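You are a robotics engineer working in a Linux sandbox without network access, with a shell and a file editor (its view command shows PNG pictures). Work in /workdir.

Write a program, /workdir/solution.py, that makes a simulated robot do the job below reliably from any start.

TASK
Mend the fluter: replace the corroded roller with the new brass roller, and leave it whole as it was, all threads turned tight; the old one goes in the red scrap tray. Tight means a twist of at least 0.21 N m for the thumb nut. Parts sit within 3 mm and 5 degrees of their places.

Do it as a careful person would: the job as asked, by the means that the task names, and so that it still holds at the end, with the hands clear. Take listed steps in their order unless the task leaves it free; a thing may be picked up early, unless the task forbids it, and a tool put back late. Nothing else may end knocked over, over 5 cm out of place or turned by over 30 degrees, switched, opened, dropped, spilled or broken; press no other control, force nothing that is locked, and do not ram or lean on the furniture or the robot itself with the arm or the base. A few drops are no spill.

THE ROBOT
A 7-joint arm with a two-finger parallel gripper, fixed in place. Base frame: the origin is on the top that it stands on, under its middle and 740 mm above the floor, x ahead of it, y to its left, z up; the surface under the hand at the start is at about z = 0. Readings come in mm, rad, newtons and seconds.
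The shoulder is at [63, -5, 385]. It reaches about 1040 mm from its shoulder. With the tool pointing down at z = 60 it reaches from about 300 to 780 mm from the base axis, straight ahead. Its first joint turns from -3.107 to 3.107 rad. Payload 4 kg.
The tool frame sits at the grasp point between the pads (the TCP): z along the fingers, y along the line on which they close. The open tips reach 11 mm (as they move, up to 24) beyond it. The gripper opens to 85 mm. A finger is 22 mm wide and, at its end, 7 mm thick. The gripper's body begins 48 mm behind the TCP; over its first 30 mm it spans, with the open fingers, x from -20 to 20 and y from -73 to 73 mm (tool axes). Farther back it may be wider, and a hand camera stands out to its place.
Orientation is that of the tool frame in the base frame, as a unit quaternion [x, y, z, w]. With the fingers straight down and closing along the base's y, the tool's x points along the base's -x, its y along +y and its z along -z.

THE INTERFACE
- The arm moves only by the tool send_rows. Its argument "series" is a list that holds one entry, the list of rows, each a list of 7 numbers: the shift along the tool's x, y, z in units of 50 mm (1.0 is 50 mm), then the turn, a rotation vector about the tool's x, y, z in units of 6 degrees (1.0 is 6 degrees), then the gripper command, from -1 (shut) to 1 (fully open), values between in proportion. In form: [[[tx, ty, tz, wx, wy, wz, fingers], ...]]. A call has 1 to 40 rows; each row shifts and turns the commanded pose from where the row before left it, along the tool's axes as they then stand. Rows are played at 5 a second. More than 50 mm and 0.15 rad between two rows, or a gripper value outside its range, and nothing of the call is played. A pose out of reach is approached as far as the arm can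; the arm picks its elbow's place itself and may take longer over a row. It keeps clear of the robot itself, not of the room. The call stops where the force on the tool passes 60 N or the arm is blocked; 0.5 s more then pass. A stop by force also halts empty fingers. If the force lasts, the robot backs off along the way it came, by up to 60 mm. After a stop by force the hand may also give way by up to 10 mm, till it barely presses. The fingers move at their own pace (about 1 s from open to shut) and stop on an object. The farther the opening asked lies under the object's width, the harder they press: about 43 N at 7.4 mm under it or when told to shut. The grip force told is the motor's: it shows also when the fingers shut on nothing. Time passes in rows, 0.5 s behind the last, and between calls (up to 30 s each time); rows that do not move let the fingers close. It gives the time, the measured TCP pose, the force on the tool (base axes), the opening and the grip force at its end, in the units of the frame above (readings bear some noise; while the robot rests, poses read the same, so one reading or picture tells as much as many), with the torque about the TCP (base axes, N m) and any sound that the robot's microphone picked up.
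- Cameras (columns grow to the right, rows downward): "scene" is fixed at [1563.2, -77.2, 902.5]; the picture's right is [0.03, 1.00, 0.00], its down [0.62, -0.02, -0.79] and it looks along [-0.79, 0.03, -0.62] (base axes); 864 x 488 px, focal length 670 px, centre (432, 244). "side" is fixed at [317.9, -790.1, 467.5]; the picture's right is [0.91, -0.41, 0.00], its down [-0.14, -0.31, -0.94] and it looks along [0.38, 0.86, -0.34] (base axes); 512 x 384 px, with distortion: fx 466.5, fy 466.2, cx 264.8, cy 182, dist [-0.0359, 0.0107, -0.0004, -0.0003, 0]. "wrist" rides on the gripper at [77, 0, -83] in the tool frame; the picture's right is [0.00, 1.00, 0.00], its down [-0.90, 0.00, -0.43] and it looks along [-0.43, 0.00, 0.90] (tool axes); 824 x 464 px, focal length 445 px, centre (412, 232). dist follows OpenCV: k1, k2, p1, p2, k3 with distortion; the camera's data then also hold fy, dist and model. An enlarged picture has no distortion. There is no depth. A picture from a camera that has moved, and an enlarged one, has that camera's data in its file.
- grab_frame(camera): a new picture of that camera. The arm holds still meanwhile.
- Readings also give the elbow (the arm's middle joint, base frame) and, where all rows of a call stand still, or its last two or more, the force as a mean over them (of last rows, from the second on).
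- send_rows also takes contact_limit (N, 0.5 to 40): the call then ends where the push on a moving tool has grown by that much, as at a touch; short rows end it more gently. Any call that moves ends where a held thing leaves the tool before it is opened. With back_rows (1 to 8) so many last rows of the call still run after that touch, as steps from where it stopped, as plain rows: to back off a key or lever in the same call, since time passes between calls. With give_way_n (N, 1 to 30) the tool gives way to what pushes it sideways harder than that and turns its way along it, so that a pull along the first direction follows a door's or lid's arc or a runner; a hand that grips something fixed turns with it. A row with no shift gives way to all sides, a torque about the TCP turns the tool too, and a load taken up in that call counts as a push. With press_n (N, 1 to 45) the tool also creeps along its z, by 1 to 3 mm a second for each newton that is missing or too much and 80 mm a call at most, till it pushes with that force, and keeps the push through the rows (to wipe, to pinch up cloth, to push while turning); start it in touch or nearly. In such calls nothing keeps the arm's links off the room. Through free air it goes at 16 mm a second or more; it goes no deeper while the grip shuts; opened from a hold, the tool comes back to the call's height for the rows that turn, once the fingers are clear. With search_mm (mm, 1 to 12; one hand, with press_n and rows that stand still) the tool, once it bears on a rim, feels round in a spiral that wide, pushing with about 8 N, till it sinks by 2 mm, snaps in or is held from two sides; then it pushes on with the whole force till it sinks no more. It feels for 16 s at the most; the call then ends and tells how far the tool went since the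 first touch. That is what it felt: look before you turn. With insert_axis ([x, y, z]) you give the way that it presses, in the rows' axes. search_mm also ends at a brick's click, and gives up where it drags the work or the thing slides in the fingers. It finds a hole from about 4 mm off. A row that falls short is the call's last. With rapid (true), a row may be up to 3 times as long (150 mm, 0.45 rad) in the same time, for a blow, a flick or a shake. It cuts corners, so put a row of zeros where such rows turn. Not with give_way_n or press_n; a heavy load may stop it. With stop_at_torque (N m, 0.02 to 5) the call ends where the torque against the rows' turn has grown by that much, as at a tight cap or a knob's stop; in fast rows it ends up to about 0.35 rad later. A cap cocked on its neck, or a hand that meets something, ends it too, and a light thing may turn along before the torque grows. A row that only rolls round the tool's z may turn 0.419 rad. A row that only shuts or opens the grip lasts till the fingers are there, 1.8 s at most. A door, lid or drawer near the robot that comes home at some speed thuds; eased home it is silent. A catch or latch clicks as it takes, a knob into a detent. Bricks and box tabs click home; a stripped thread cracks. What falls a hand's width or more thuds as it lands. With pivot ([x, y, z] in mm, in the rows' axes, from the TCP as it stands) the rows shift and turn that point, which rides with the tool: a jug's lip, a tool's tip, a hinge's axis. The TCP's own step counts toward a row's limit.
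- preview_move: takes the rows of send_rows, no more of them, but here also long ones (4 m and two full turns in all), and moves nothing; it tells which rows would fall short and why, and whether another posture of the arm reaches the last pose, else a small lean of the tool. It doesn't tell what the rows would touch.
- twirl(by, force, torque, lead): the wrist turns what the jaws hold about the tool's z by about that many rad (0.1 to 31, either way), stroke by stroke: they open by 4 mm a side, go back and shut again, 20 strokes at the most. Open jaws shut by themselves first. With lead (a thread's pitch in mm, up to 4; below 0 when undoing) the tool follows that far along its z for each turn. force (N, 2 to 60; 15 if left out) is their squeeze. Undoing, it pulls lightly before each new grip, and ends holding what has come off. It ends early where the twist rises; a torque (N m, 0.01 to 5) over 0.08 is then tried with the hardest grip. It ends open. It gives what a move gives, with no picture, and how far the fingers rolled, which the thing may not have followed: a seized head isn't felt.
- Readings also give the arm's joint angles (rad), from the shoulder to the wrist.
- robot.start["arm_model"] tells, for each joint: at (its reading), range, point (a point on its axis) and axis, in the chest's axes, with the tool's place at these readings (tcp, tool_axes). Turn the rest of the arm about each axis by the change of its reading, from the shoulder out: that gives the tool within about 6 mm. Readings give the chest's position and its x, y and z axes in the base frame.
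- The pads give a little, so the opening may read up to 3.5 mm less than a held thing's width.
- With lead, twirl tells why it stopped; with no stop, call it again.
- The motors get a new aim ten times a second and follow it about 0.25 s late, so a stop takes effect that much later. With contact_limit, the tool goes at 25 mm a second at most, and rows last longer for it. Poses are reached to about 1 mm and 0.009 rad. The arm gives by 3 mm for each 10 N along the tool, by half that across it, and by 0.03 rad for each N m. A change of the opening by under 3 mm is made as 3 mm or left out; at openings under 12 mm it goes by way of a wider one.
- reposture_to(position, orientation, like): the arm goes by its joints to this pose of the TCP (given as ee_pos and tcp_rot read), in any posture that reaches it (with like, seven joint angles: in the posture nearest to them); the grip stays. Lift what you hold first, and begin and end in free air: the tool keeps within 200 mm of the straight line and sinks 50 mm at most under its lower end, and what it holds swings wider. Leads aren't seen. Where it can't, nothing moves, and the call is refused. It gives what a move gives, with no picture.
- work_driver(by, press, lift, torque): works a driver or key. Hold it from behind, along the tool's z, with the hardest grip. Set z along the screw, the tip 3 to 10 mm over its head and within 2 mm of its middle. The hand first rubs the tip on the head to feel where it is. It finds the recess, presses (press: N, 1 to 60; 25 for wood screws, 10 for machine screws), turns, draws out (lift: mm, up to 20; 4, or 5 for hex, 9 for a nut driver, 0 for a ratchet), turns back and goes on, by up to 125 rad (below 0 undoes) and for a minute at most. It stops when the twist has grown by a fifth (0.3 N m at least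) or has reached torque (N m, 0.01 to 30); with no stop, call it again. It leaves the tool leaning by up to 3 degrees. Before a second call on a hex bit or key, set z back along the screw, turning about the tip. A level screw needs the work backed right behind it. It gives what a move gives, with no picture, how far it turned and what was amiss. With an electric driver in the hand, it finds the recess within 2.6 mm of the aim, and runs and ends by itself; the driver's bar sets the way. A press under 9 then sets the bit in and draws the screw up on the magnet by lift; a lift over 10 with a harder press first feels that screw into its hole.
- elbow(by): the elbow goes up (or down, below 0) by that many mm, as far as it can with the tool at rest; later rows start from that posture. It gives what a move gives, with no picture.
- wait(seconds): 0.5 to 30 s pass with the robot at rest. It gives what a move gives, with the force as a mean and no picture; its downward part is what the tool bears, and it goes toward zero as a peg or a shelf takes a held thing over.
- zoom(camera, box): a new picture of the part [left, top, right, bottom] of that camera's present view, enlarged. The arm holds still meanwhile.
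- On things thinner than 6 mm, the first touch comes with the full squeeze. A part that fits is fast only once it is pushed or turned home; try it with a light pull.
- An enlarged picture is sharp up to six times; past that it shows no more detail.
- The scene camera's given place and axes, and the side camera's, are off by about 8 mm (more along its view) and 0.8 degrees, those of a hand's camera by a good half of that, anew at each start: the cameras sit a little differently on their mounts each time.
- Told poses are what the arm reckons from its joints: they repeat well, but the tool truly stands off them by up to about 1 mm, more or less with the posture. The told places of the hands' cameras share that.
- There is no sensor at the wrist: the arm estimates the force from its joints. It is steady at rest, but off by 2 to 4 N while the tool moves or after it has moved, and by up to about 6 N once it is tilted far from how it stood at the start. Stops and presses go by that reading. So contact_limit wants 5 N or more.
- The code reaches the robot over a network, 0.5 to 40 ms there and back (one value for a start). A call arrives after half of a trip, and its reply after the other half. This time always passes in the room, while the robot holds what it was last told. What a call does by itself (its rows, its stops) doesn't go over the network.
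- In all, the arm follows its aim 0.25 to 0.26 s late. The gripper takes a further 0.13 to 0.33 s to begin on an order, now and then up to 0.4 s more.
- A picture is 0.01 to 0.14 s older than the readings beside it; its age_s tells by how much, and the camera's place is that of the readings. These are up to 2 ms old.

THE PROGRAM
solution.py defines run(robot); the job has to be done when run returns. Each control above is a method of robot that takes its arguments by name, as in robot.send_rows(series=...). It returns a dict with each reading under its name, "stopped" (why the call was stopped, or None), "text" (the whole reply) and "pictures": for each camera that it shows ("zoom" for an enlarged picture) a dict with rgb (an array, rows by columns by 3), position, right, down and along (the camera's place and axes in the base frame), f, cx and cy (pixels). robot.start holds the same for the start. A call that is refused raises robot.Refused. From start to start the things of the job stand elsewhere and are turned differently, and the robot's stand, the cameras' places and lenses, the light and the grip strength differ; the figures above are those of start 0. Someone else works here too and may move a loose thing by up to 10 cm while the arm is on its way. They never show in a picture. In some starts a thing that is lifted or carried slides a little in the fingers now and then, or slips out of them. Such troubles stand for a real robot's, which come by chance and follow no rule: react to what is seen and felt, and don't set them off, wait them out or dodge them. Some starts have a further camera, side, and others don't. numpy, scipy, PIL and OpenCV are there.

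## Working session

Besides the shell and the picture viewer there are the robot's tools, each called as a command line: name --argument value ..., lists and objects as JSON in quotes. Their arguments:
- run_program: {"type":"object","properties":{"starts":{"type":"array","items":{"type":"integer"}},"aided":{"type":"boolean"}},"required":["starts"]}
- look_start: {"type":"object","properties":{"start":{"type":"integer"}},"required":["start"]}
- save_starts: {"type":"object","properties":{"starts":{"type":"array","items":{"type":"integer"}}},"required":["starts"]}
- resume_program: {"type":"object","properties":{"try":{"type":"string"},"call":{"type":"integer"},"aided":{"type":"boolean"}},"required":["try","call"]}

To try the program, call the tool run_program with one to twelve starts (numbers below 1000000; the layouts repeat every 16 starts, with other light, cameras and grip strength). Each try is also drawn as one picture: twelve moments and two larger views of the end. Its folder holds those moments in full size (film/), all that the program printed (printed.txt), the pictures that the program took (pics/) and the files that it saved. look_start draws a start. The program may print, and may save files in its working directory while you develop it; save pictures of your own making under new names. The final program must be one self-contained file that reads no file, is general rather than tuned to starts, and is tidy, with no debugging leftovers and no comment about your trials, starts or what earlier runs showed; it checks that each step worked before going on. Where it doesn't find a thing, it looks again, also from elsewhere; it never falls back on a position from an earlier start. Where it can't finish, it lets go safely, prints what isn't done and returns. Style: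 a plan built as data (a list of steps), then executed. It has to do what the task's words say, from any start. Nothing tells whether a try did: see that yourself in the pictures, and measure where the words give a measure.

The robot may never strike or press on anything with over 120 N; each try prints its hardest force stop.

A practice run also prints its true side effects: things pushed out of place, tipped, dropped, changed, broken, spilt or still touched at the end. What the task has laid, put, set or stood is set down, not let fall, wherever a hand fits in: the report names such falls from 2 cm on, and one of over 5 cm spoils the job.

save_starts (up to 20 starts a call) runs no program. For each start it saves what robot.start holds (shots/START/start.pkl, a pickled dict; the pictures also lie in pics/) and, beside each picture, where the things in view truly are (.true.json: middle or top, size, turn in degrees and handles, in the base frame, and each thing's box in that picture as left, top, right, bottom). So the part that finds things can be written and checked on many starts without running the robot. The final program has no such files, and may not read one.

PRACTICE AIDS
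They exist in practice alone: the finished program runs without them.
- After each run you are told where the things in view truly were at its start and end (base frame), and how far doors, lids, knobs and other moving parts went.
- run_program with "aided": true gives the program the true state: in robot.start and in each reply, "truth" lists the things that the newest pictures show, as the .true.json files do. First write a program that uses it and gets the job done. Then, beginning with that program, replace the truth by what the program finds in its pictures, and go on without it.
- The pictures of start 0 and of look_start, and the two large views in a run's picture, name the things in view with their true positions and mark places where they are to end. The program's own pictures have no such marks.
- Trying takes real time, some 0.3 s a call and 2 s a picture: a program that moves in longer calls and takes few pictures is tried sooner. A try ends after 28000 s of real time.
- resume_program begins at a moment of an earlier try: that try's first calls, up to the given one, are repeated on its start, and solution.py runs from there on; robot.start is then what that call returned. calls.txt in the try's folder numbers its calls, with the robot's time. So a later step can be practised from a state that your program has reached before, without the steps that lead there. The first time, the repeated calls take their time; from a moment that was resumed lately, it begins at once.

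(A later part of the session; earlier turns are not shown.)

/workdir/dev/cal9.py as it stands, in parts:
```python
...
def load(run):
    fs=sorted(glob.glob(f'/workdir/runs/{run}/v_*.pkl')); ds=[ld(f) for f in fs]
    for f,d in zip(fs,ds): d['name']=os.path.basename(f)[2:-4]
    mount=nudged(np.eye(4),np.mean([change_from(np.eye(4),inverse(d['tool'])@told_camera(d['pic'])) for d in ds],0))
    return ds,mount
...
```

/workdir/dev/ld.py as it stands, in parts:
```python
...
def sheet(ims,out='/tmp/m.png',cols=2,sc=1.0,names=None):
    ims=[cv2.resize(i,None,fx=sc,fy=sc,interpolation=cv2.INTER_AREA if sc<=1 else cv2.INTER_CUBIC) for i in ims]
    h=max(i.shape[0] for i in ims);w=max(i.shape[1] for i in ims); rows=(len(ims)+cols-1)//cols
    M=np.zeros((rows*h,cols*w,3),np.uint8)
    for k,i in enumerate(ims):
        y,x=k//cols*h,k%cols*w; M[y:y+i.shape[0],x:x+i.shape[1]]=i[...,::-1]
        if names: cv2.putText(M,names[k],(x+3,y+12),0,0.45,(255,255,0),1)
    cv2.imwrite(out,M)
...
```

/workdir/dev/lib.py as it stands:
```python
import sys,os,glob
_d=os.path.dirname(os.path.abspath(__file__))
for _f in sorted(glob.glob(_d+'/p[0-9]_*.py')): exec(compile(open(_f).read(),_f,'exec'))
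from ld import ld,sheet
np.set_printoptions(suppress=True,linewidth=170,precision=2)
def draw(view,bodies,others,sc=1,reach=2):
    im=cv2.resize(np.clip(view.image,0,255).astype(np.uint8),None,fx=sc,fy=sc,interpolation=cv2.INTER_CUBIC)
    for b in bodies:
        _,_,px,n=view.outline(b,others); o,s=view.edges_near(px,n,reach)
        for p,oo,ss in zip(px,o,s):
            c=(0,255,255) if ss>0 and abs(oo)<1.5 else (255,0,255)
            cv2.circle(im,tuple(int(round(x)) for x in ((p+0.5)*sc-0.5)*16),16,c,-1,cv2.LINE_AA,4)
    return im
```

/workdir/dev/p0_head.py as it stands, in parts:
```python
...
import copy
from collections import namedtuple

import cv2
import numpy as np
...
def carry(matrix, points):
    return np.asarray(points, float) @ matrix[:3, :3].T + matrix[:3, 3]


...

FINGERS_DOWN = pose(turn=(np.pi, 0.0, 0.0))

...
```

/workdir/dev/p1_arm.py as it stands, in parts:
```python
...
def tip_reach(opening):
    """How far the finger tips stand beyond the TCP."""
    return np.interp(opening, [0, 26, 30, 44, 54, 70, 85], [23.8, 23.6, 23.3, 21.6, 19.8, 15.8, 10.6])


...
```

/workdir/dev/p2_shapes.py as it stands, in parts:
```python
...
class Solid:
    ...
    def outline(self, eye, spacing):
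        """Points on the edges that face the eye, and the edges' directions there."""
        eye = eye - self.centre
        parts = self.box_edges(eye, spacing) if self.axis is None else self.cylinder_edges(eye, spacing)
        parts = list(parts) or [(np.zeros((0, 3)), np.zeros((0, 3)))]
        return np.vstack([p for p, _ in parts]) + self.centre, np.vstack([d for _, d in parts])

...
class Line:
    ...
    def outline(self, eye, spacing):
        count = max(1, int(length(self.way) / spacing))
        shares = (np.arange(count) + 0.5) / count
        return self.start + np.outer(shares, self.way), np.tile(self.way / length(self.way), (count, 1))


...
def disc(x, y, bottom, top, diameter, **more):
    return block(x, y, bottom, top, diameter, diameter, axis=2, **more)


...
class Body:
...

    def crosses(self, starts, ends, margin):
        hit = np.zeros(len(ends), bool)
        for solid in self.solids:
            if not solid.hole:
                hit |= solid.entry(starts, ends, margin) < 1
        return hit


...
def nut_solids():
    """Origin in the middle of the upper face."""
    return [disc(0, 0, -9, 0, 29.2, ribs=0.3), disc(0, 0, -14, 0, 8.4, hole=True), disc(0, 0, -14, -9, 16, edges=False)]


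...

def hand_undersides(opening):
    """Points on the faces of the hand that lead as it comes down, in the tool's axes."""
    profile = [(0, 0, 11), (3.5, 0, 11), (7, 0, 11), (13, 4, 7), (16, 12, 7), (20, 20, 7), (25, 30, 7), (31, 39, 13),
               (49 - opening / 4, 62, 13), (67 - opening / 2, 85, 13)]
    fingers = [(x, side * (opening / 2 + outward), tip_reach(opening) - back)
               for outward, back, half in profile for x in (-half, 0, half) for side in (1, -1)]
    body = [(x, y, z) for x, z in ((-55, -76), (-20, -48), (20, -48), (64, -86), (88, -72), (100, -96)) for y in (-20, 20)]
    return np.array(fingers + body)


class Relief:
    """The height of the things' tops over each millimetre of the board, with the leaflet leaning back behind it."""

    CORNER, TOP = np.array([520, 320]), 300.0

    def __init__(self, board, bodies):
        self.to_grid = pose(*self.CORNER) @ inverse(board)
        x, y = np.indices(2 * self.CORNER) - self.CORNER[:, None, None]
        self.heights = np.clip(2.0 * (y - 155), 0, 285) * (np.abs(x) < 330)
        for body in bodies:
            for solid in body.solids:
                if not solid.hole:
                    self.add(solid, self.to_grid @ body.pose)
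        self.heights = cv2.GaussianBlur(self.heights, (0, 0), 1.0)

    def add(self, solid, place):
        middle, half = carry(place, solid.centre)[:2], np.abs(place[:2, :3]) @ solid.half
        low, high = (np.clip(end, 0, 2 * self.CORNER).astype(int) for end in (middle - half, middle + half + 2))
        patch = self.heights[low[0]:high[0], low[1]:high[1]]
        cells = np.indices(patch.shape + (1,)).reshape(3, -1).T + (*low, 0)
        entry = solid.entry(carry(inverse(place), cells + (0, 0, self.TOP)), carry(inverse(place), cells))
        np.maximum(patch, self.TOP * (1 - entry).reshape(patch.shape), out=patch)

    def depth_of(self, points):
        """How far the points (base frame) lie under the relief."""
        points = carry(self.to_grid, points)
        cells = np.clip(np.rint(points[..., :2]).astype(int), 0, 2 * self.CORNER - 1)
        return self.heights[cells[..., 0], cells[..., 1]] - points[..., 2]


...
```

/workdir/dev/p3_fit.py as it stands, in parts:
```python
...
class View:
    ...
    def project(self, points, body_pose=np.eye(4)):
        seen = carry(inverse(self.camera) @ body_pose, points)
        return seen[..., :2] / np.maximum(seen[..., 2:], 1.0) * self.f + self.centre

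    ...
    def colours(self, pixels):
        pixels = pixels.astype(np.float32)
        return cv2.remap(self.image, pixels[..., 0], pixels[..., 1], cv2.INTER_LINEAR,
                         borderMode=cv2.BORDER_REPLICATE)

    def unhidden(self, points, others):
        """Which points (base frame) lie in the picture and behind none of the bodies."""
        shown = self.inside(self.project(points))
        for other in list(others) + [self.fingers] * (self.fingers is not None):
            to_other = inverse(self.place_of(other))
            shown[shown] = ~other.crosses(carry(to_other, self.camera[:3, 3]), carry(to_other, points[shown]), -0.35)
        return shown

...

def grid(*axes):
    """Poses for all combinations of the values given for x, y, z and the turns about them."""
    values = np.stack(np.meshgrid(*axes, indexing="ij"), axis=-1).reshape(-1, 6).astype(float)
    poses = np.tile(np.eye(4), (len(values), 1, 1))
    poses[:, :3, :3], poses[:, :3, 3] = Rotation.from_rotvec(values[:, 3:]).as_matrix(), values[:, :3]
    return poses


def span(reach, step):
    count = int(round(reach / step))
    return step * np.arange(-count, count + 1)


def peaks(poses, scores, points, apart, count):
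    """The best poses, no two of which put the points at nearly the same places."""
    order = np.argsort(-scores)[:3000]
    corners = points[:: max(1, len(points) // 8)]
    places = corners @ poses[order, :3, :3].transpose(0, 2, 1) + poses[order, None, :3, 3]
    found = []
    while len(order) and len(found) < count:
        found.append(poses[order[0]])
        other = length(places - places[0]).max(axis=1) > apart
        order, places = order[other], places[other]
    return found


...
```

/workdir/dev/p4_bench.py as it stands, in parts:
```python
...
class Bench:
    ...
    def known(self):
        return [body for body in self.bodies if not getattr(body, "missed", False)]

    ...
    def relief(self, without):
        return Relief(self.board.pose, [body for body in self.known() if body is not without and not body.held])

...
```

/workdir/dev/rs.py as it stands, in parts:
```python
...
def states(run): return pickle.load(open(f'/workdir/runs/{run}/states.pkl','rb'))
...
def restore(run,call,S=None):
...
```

```bash
cd /workdir/dev; cat > /tmp/a.py <<'E'
import sys; sys.path.insert(0,'/workdir/dev')
from rs import *
S=states('014_start10'); print(sorted(S)[:8])
ks=[k for k in sorted(S) if k<=11 and k>0]
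ims=[]
for k in ks:
    j,v,st=restore('014_start10',k,S)
    if v is not None: ims.append(np.clip(v.image,0,255).astype(np.uint8))
ims.append(cv2.resize(cv2.imread(glob.glob('/workdir/runs/014_start10/pics/000_scene.png')[0])[...,::-1],(824,464)))
sheet(ims[:4],2)
E
cat ld.py; python3 /tmp/a.py
```

```text
import pickle, cv2, glob, numpy as np, sys
def ld(f):
    d=pickle.load(open(f,'rb')); p=d['pic']
    if p['rgb'].ndim<3: p['rgb']=cv2.imdecode(p['rgb'],1)
    return d
def sheet(ims,out='/tmp/m.png',cols=2,sc=1.0,names=None):
    ims=[cv2.resize(i,None,fx=sc,fy=sc,interpolation=cv2.INTER_AREA if sc<=1 else cv2.INTER_CUBIC) for i in ims]
    h=max(i.shape[0] for i in ims);w=max(i.shape[1] for i in ims); rows=(len(ims)+cols-1)//cols
    M=np.zeros((rows*h,cols*w,3),np.uint8)
    for k,i in enumerate(ims):
        y,x=k//cols*h,k%cols*w; M[y:y+i.shape[0],x:x+i.shape[1]]=i[...,::-1]
        if names: cv2.putText(M,names[k],(x+3,y+12),0,0.45,(255,255,0),1)
    cv2.imwrite(out,M)
if __name__=='__main__':
    fs=sys.argv[3:]; sheet([ld(f)['pic']['rgb'] for f in fs],cols=int(sys.argv[1]),sc=float(sys.argv[2]),names=[f[-34:-4] for f in fs])
[0, 5, 8, 11, 14, 50, 54, 61]Traceback (most recent call last):
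  File "/tmp/a.py", line 10, in <module>
    sheet(ims[:4],2)
    ~~~~~^^^^^^^^^^^
  File "/workdir/dev/ld.py", line 13, in sheet
    cv2.imwrite(out,M)
    ~~~~~~~~~~~^^^^^^^
cv2.error: OpenCV(4.12.0) :-1: error: (-5:Bad argument) in function 'imwrite'
> Overload resolution failed:
>  - Expected 'filename' to be a str or path-like object
>  - Expected 'filename' to be a str or path-like object
```

```bash
cd /workdir/dev; sed -i 's/sheet(ims\[:4\],2)/sheet(ims[:4])/' /tmp/a.py; python3 /tmp/a.py
```

```text
[0, 5, 8, 11, 14, 50, 54, 61]
```

View /tmp/m.png

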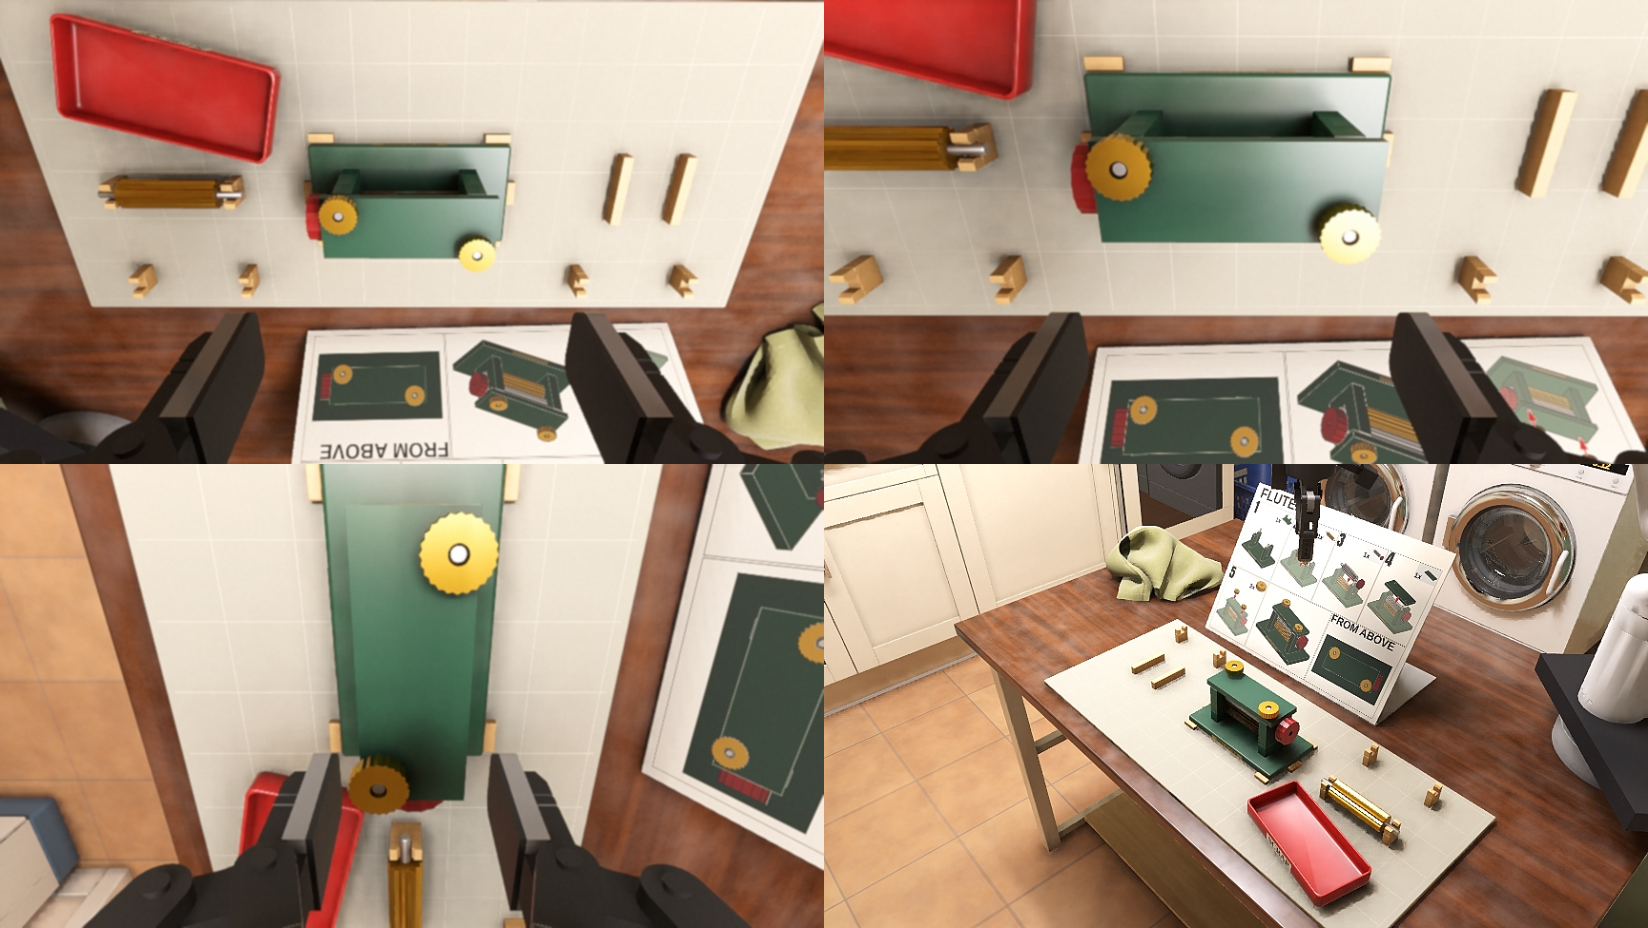

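```bash
cd /workdir; for d in runs/011_start0 runs/011_start1; do echo "== $d"; grep -E "STEP|SLID|STOP|TROUBLE|spot|REACH|SOUND" $d/printed.txt | cut -c1-150 | head -52; done
```

```text
== runs/011_start0
   0    0.0 STEP 0 survey
   8   14.6   spot tray 0.91 [225.2, -105.1, 9.0, 0.0, -0.0] ERR [0.2, -0.2, 0.0] yaw -0.0 tilt 0
   8   14.6 STEP 1 unscrew knob-side nut
  46  122.2 STEP 2 move knob-side nut knob-side mat
  48  126.4    STOP stopped in row 5: the held thing left the tool; the commanded pose is now the measured one [0.5, 0.5, 0.0]
  48  127.6 !! TROUBLE in lower the part slipped out of the fingers [45.0, 104.9, 74.5, -47.7, -0.1] 0.0
  56  137.3   spot knob-side nut 0.97 [44.2, 105.6, 23.0, 132.3, 0.0] ERR [0.5, 1.4, -0.0] yaw -43.7 tilt 0
  59  140.8 STEP 3 unscrew far nut
  98  242.8 STEP 4 move far nut far mat
 101  247.6   held far nut SLID 0.93 [1.4, 0.2, 12.5, 2.1] ERR [0.9, -0.3, 1.6] yaw -50.9 tilt 0
 107  255.3 STEP 5 move yoke bars
 118  270.7   held yoke SLID 1.00 [-0.1, 0.4, 13.0, -0.2] ERR [0.6, 0.5, 0.8] yaw -0.1 tilt 0
 124  280.0 STEP 6 move top roller left cradle
 142  305.8 STEP 7 move corroded roller scrap tray
 162  333.3 STEP 8 move brass roller lower bearings
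 181  363.2 STEP 9 move top roller upper bearings
 199  391.8 STEP 10 move yoke top of the frame
 217  418.5 STEP 11 move knob-side nut knob-side stud
 233  441.6 STEP 12 tighten knob-side nut knob-side stud
 242  465.1    STOP stopped in row 13: the torque grew by the amount asked; the commanded pose is now the measured one [1.7, -0.1, 0.0]
 251  628.9 STEP 13 move far nut far stud
 267  653.2 STEP 14 tighten far nut far stud
 285  699.5    STOP stopped in row 8: the torque grew by the amount asked; the commanded pose is now the measured one [0.7, 0.3, 0.0]
 293  815.0 STEP 15 withdraw
== runs/011_start1
   0    0.0 STEP 0 survey
   8   14.1   spot tray 0.71 [224.0, -106.7, 9.0, -0.4, 0.0] ERR [-0.4, -1.9, 0.0] yaw -0.4 tilt 0
   8   14.1 STEP 1 unscrew knob-side nut
  46  121.6 STEP 2 move knob-side nut knob-side mat
  49  127.3   held knob-side nut SLID 0.95 [0.7, -0.2, 13.7, -1.8] ERR [0.5, 0.0, 0.1] yaw -34.9 tilt 0
  55  135.0 STEP 3 unscrew far nut
 100  252.0 STEP 4 move far nut far mat
 103  256.9   held far nut SLID 0.95 [-0.8, -0.3, 15.8, -1.9] ERR [-0.9, 0.8, -1.9] yaw 39.0 tilt 0
 111  267.7 STEP 5 move yoke bars
 122  281.6   held yoke SLID 0.89 [-1.8, -0.4, 7.7, -0.2] ERR [1.6, 0.4, 0.1] yaw 0.0 tilt 0
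 128  289.8 STEP 6 move top roller left cradle
 146  314.0 STEP 7 move corroded roller scrap tray
 161  332.5    REACH ['out of reach, approached as far as the arm can: row 3 (row 3: joint 4 at its end (1 is at the shoulder); short by 5.0 mm and 0.
 161  333.9 !! TROUBLE in lower the arm did not get where it was sent (out of reach) [213.4, -97.1, 72.8, 1.0, 0.2] 25.2
 185  368.4   spot tray 0.81 [223.6, -105.7, 9.0, -0.1, -0.0] ERR [-0.9, -1.0, -0.0] yaw -0.1 tilt 0
 191  376.8   spot tray 0.80 [240.4, -105.2, 9.0, 0.2, -0.0] ERR [16.0, -0.4, 0.0] yaw 0.2 tilt 0
 196  382.0   held corroded roller SLID 0.86 [-0.2, -0.4, 16.5, 2.9] ERR [0.5, -0.1, 1.4] yaw 0.2 tilt 11
 215  412.4    REACH ['out of reach, approached as far as the arm can: row 3 (row 3: joint 4 at its end (1 is at the shoulder); short by 1.0 mm and 0.
 215  413.6 !! TROUBLE in find the arm did not get where it was sent (out of reach) [227.6, -85.2, 288.7, -16.6, 2.7] 25.2
 217  414.9    STOP stopped in row 5: the held thing left the tool; the commanded pose is now the measured one [0.3, -1.3, -0.9]
 217  417.2 !! TROUBLE in lower the part slipped out of the fingers [225.1, 95.2, 166.8, -0.4, 3.2] 0.0
 224  426.7   spot corroded roller 0.92 [221.3, 28.3, 22.0, 0.5, 0.0] ERR [0.9, -0.9, 0.0] yaw -0.5 tilt 147
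 229  435.3 !! TROUBLE in reach_for the fingers met something on their way to the corroded roller [222.3, 30.8, 60.4, 1.0, 0.0] 40.0
 234  443.7   spot corroded roller 0.86 [220.3, 29.0, 21.9, 0.6, 0.0] ERR [-0.1, -0.3, -0.1] yaw -0.4 tilt 147
 239  453.4 !! TROUBLE in reach_for the fingers met something on their way to the corroded roller [222.7, 30.3, 61.1, 0.7, 0.0] 40.0
 239  453.4 STEP 8 recover
```

```bash
cd /workdir/dev; cat > /tmp/a.py <<'E'
import sys; sys.path.insert(0,'/workdir/dev')
from rs import *
import re
ims=[]
for s in (2,3,4,5,6,7,8,9,11,12,13):
    run=f'014_start{s}'; S=states(run); out=[]
    for l in open(f'/workdir/runs/{run}/printed.txt'):
        m=re.match(r'\s*(\d+)\s+\S+\s+inspect (corroded roller|brass roller|tray) ',l)
        if not m: continue
        j,v,st=restore(run,int(m[1]),S); b=j.bench; t=b.named[m[2]]
        if m[2]=='tray': pts=carry(t.pose,grid(span(75,15),span(30,10),4,0,0,0)[:,:3,3])
        else: pts=carry(t.pose,grid(span(40,4),span(9,1.5),13,0,0,0)[:,:3,3])
        pts=pts[v.unhidden(pts,[o for o in b.known() if o is not t])]
        c=v.colours(v.project(pts)[None])[0]
        out.append('%s %s'%(m[2][:4],np.median(c,0).astype(int)))
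        if s in(2,3,7,9) and m[2]!='tray': ims.append(np.clip(v.image,0,255).astype(np.uint8))
    print(s,' | '.join(out))
sheet(ims,cols=4,sc=0.45)
E
python3 /tmp/a.py
```

```text
2 corr [99 87 65] | tray [223 113 117] | corr [117 104  80] | bras [185 143  57] | bras [167 134  50]
3 corr [73 67 52] | tray [186  50  49] | corr [98 91 72] | bras [93 60 14] | bras [87 56 12]
4 corr [92 74 53] | tray [212  98  98] | corr [105  87  63] | bras [196 157  54] | bras [166 121  40]
5 corr [77 63 43] | tray [207  90  88] | corr [105  86  60] | bras [154 107  29] | bras [149 107  31]
6 corr [95 86 67] | tray [214 107 114] | corr [121 111  88] | bras [202 170  89] | bras [157 122  40]
7 corr [102  84  60] | tray [234 122 121] | corr [124 110  80] | bras [179 138  46] | bras [178 132  41]
8 corr [79 68 52] | tray [185  88  93] | corr [96 84 64] | bras [145 109  34] | bras [136 101  34]
9 corr [86 75 56] | tray [206  54  49] | corr [116 101  77] | bras [121  76  18] | bras [106  66  15]
11 corr [102  87  59] | tray [211  99  93] | corr [105  92  64] | bras [165 122  58] | bras [158 117  41]
12 corr [91 73 53] | tray [215 105 108] | corr [115  95  72] | bras [178 131  54] | bras [137  92  29]
13 corr [96 86 63] | tray [229 112 113] | corr [125 114  86] | bras [174 136  40] | bras [149 113  40]
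```

View /tmp/m.png

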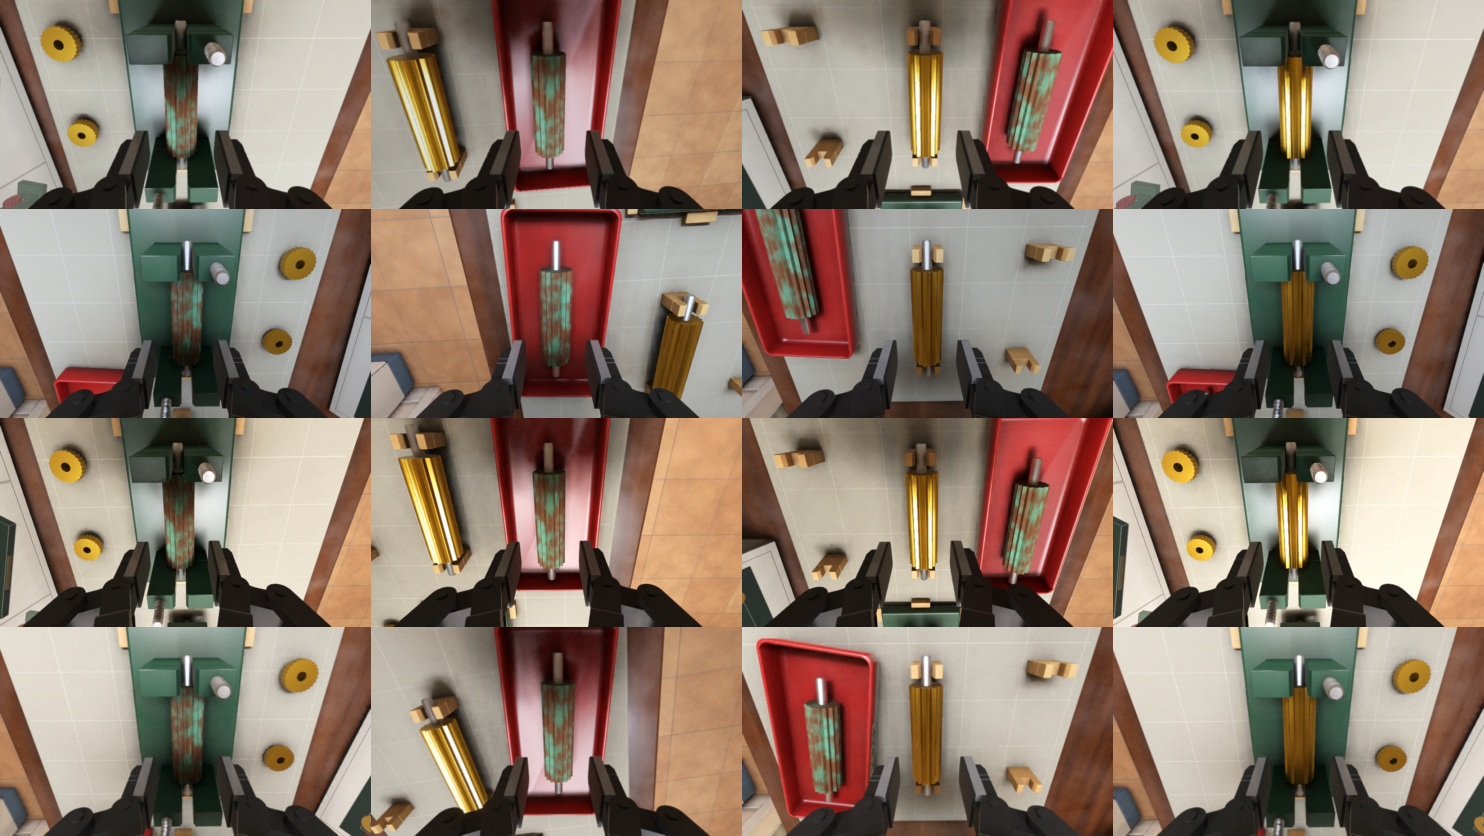

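```bash
cd /workdir/dev; mkdir -p old1; cp p*.py hooks.py old1/
python3 - <<'E'
import re
def sub(f,a,b,c=1):
    s=open(f).read(); assert s.count(a)>=1,(f,a); open(f,'w').write(s.replace(a,b) if c==0 else s.replace(a,b,c))
# ---- shapes
s=open('p2_shapes.py').read()
i=s.index('def hand_undersides'); j=s.index('class Relief')
s=s[:i]+'''@lru_cache
def hand_undersides(opening):
    """Points on the faces of the hand that lead as it comes down, in the tool's axes."""
    profile = np.array([(0, 0, 10), (7, 0, 10), (13, 4, 7), (16, 12, 7), (20, 20, 7), (25, 30, 7), (31, 39, 13),
                        (49 - opening / 4, 62, 13), (67 - opening / 2, 85, 13)])
    profile = np.vstack([np.linspace(a, b, 3, endpoint=False) for a, b in zip(profile, profile[1:])])
    fingers = [(x, side * (opening / 2 + outward), tip_reach(opening) - back)
               for outward, back, half in profile for x in np.linspace(-half, half, 5) for side in (1, -1)]
    body = [(x, y, z) for x, z in ((-55, -76), (-38, -62), (-20, -48), (0, -48), (20, -48), (42, -67), (64, -86),
                                   (88, -72), (100, -96)) for y in np.linspace(-20, 20, 7)]
    return np.array(fingers + body)


'''+s[j:]
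s=s.replace('''    def depth_of(self, points):
        """How far the points (base frame) lie under the relief."""
        points = carry(self.to_grid, points)
        cells = np.clip(np.rint(points[..., :2]).astype(int), 0, 2 * self.CORNER - 1)
        return self.heights[cells[..., 0], cells[..., 1]] - points[..., 2]
''','''    def depth_of(self, points, place):
        """How far the deepest of the points, given in the axes of that place, lies under the relief."""
        points = carry(self.to_grid @ place, points)
        cells = np.clip(np.rint(points[:, :2]).astype(int), 0, 2 * self.CORNER - 1)
        return float(np.max(self.heights[cells[:, 0], cells[:, 1]] - points[:, 2]))
''')
s=s.replace('''    def crosses(self, starts, ends, margin):''','''    def skin(self):
        """Points all over the body."""
        return np.vstack([self.outline(1e4 * eye, 4.0)[0] for eye in grid((-1, 1), (-1, 0, 1), (-1, 0, 1))[:, :3, 3]])

    def crosses(self, starts, ends, margin):''')
s=s.replace("disc(0, 0, -14, -9, 16, edges=False)]","disc(0, 0, -14, -9, 16)]")
s=s.replace('''    return [disc(0, 0, -9, 0, 29.2, ribs=0.3), disc(0, 0, -14, 0, 8.4, hole=True), disc(0, 0, -14, -9, 16)]''','''    return [disc(0, 0, -9, 0, 29.2, ribs=0.3), disc(0, 0, -14, 0, 8.4, hole=True), disc(0, 0, -14, -9, 16)]''')
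open('p2_shapes.py','w').write(s)
sub('p0_head.py','from collections import namedtuple\n','from collections import namedtuple\nfrom functools import lru_cache\n')
# grid/span move to the pose helpers
s=open('p3_fit.py').read()
i=s.index('def grid('); j=s.index('def peaks')
s=s[:i]+s[j:]
open('p3_fit.py','w').write(s)
sub('p0_head.py','FINGERS_DOWN = pose','''def grid(x=0, y=0, z=0, roll=0, pitch=0, yaw=0):
    """Poses for all combinations of the values given for the shifts and turns."""
    values = np.stack(np.meshgrid(x, y, z, roll, pitch, yaw, indexing="ij"), axis=-1).reshape(-1, 6).astype(float)
    poses = np.tile(np.eye(4), (len(values), 1, 1))
    poses[:, :3, :3], poses[:, :3, 3] = Rotation.from_euler("xyz", values[:, 3:]).as_matrix(), values[:, :3]
    return poses


def span(reach, step):
    count = int(round(reach / step))
    return step * np.arange(-count, count + 1)


FINGERS_DOWN = pose''')
E
grep -n "def sightings" -A22 p3_fit.py; cat /workdir/shots/0/pics/000_scene.true.json | python3 -c "
import json,sys
d=json.load(sys.stdin)
for t in (d if isinstance(d,list) else d.get('things',d)): print(t)" | cut -c1-260
```

```text
240:def sightings(view, body, spots, yaws, step, count):
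241-    """The likeliest poses of the body, lying level at one of the spots and turned by one of the yaws."""
242-    points, directions = body.outline(np.array([0, 0, 1e4]), 2.0)
243-    level = np.flatnonzero(np.abs(directions[:, 2]) < 0.9)
244-    level = level[::max(1, len(level) // 70)]
245-    points, directions = points[level], directions[level]
246-    spots = spots[view.inside(view.project(spots))]
247-    if len(spots) == 0:
248-        return []
249-    poses = np.tile(grid(0, 0, 0, 0, 0, yaws), (len(spots), 1, 1))
250-    poses[:, :3, 3] = np.repeat(spots, len(yaws), axis=0)
251-    slack = view.slack_for(flat(*np.median(spots, axis=0)), 1.4 * step)
252-    clutter = view.likeness(points, np.cross(directions, (0, 0, 1)), poses, slack)
253-    return peaks(poses, view.likeness(points, directions, poses, slack) - 0.7 * clutter, points, 4 * step, count)
254-
255-
256-def spots_round(centre, reach, step):
257-    return grid(span(reach, step), span(reach, step), 0, 0, 0, 0)[:, :3, 3] + centre
{'name': 'new brass roller', 'centre': [722.0, 49.0, 33.0], 'size': [134.0, 26.0, 26.0], 'yaw': 45.0, 'tilt': 12, 'foot_top_z': [18.0, 48.0], 'box': [471, 307, 531, 347]}
{'name': 'top roller', 'centre': [565.0, -99.0, 72.0], 'size': [153.0, 40.0, 40.0], 'yaw': 45.0, 'tilt': 11, 'foot_top_z': [48.0, 95.0], 'box': [393, 248, 453, 283]}
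{'name': 'green yoke', 'centre': [559.0, -106.0, 88.0], 'size': [144.0, 54.0, 22.0], 'yaw': 45.0, 'tilt': 0, 'foot_top_z': [78.0, 99.0], 'box': [378, 226, 450, 271]}
{'name': 'thumb nut', 'centre': [508.0, -133.0, 106.0], 'size': [30.0, 30.0, 14.0], 'yaw': 45.0, 'tilt': 0, 'foot_top_z': [99.0, 113.0], 'box': [392, 218, 407, 231]}
{'name': 'thumb nut', 'centre': [610.0, -79.0, 106.0], 'size': [30.0, 30.0, 14.0], 'yaw': 45.0, 'tilt': 0, 'foot_top_z': [99.0, 113.0], 'box': [419, 250, 436, 264]}
{'name': 'corroded roller', 'centre': [558.0, -106.0, 46.0], 'size': [134.0, 26.0, 26.0], 'yaw': 45.0, 'tilt': 12, 'foot_top_z': [31.0, 62.0], 'box': [393, 252, 421, 277]}
{'name': 'red scrap tray', 'top': [792.0, -21.0, 13.0], 'size': [172.0, 76.0], 'yaw': 45.0}
{'name': 'fluter leaflet', 'centre': [353.0, 88.0, 133.0], 'size': [420.0, 193.0, 265.0], 'yaw': 40.0, 'tilt': 0, 'foot_top_z': [0.0, 265.0], 'box': [408, 74, 608, 283]}
```

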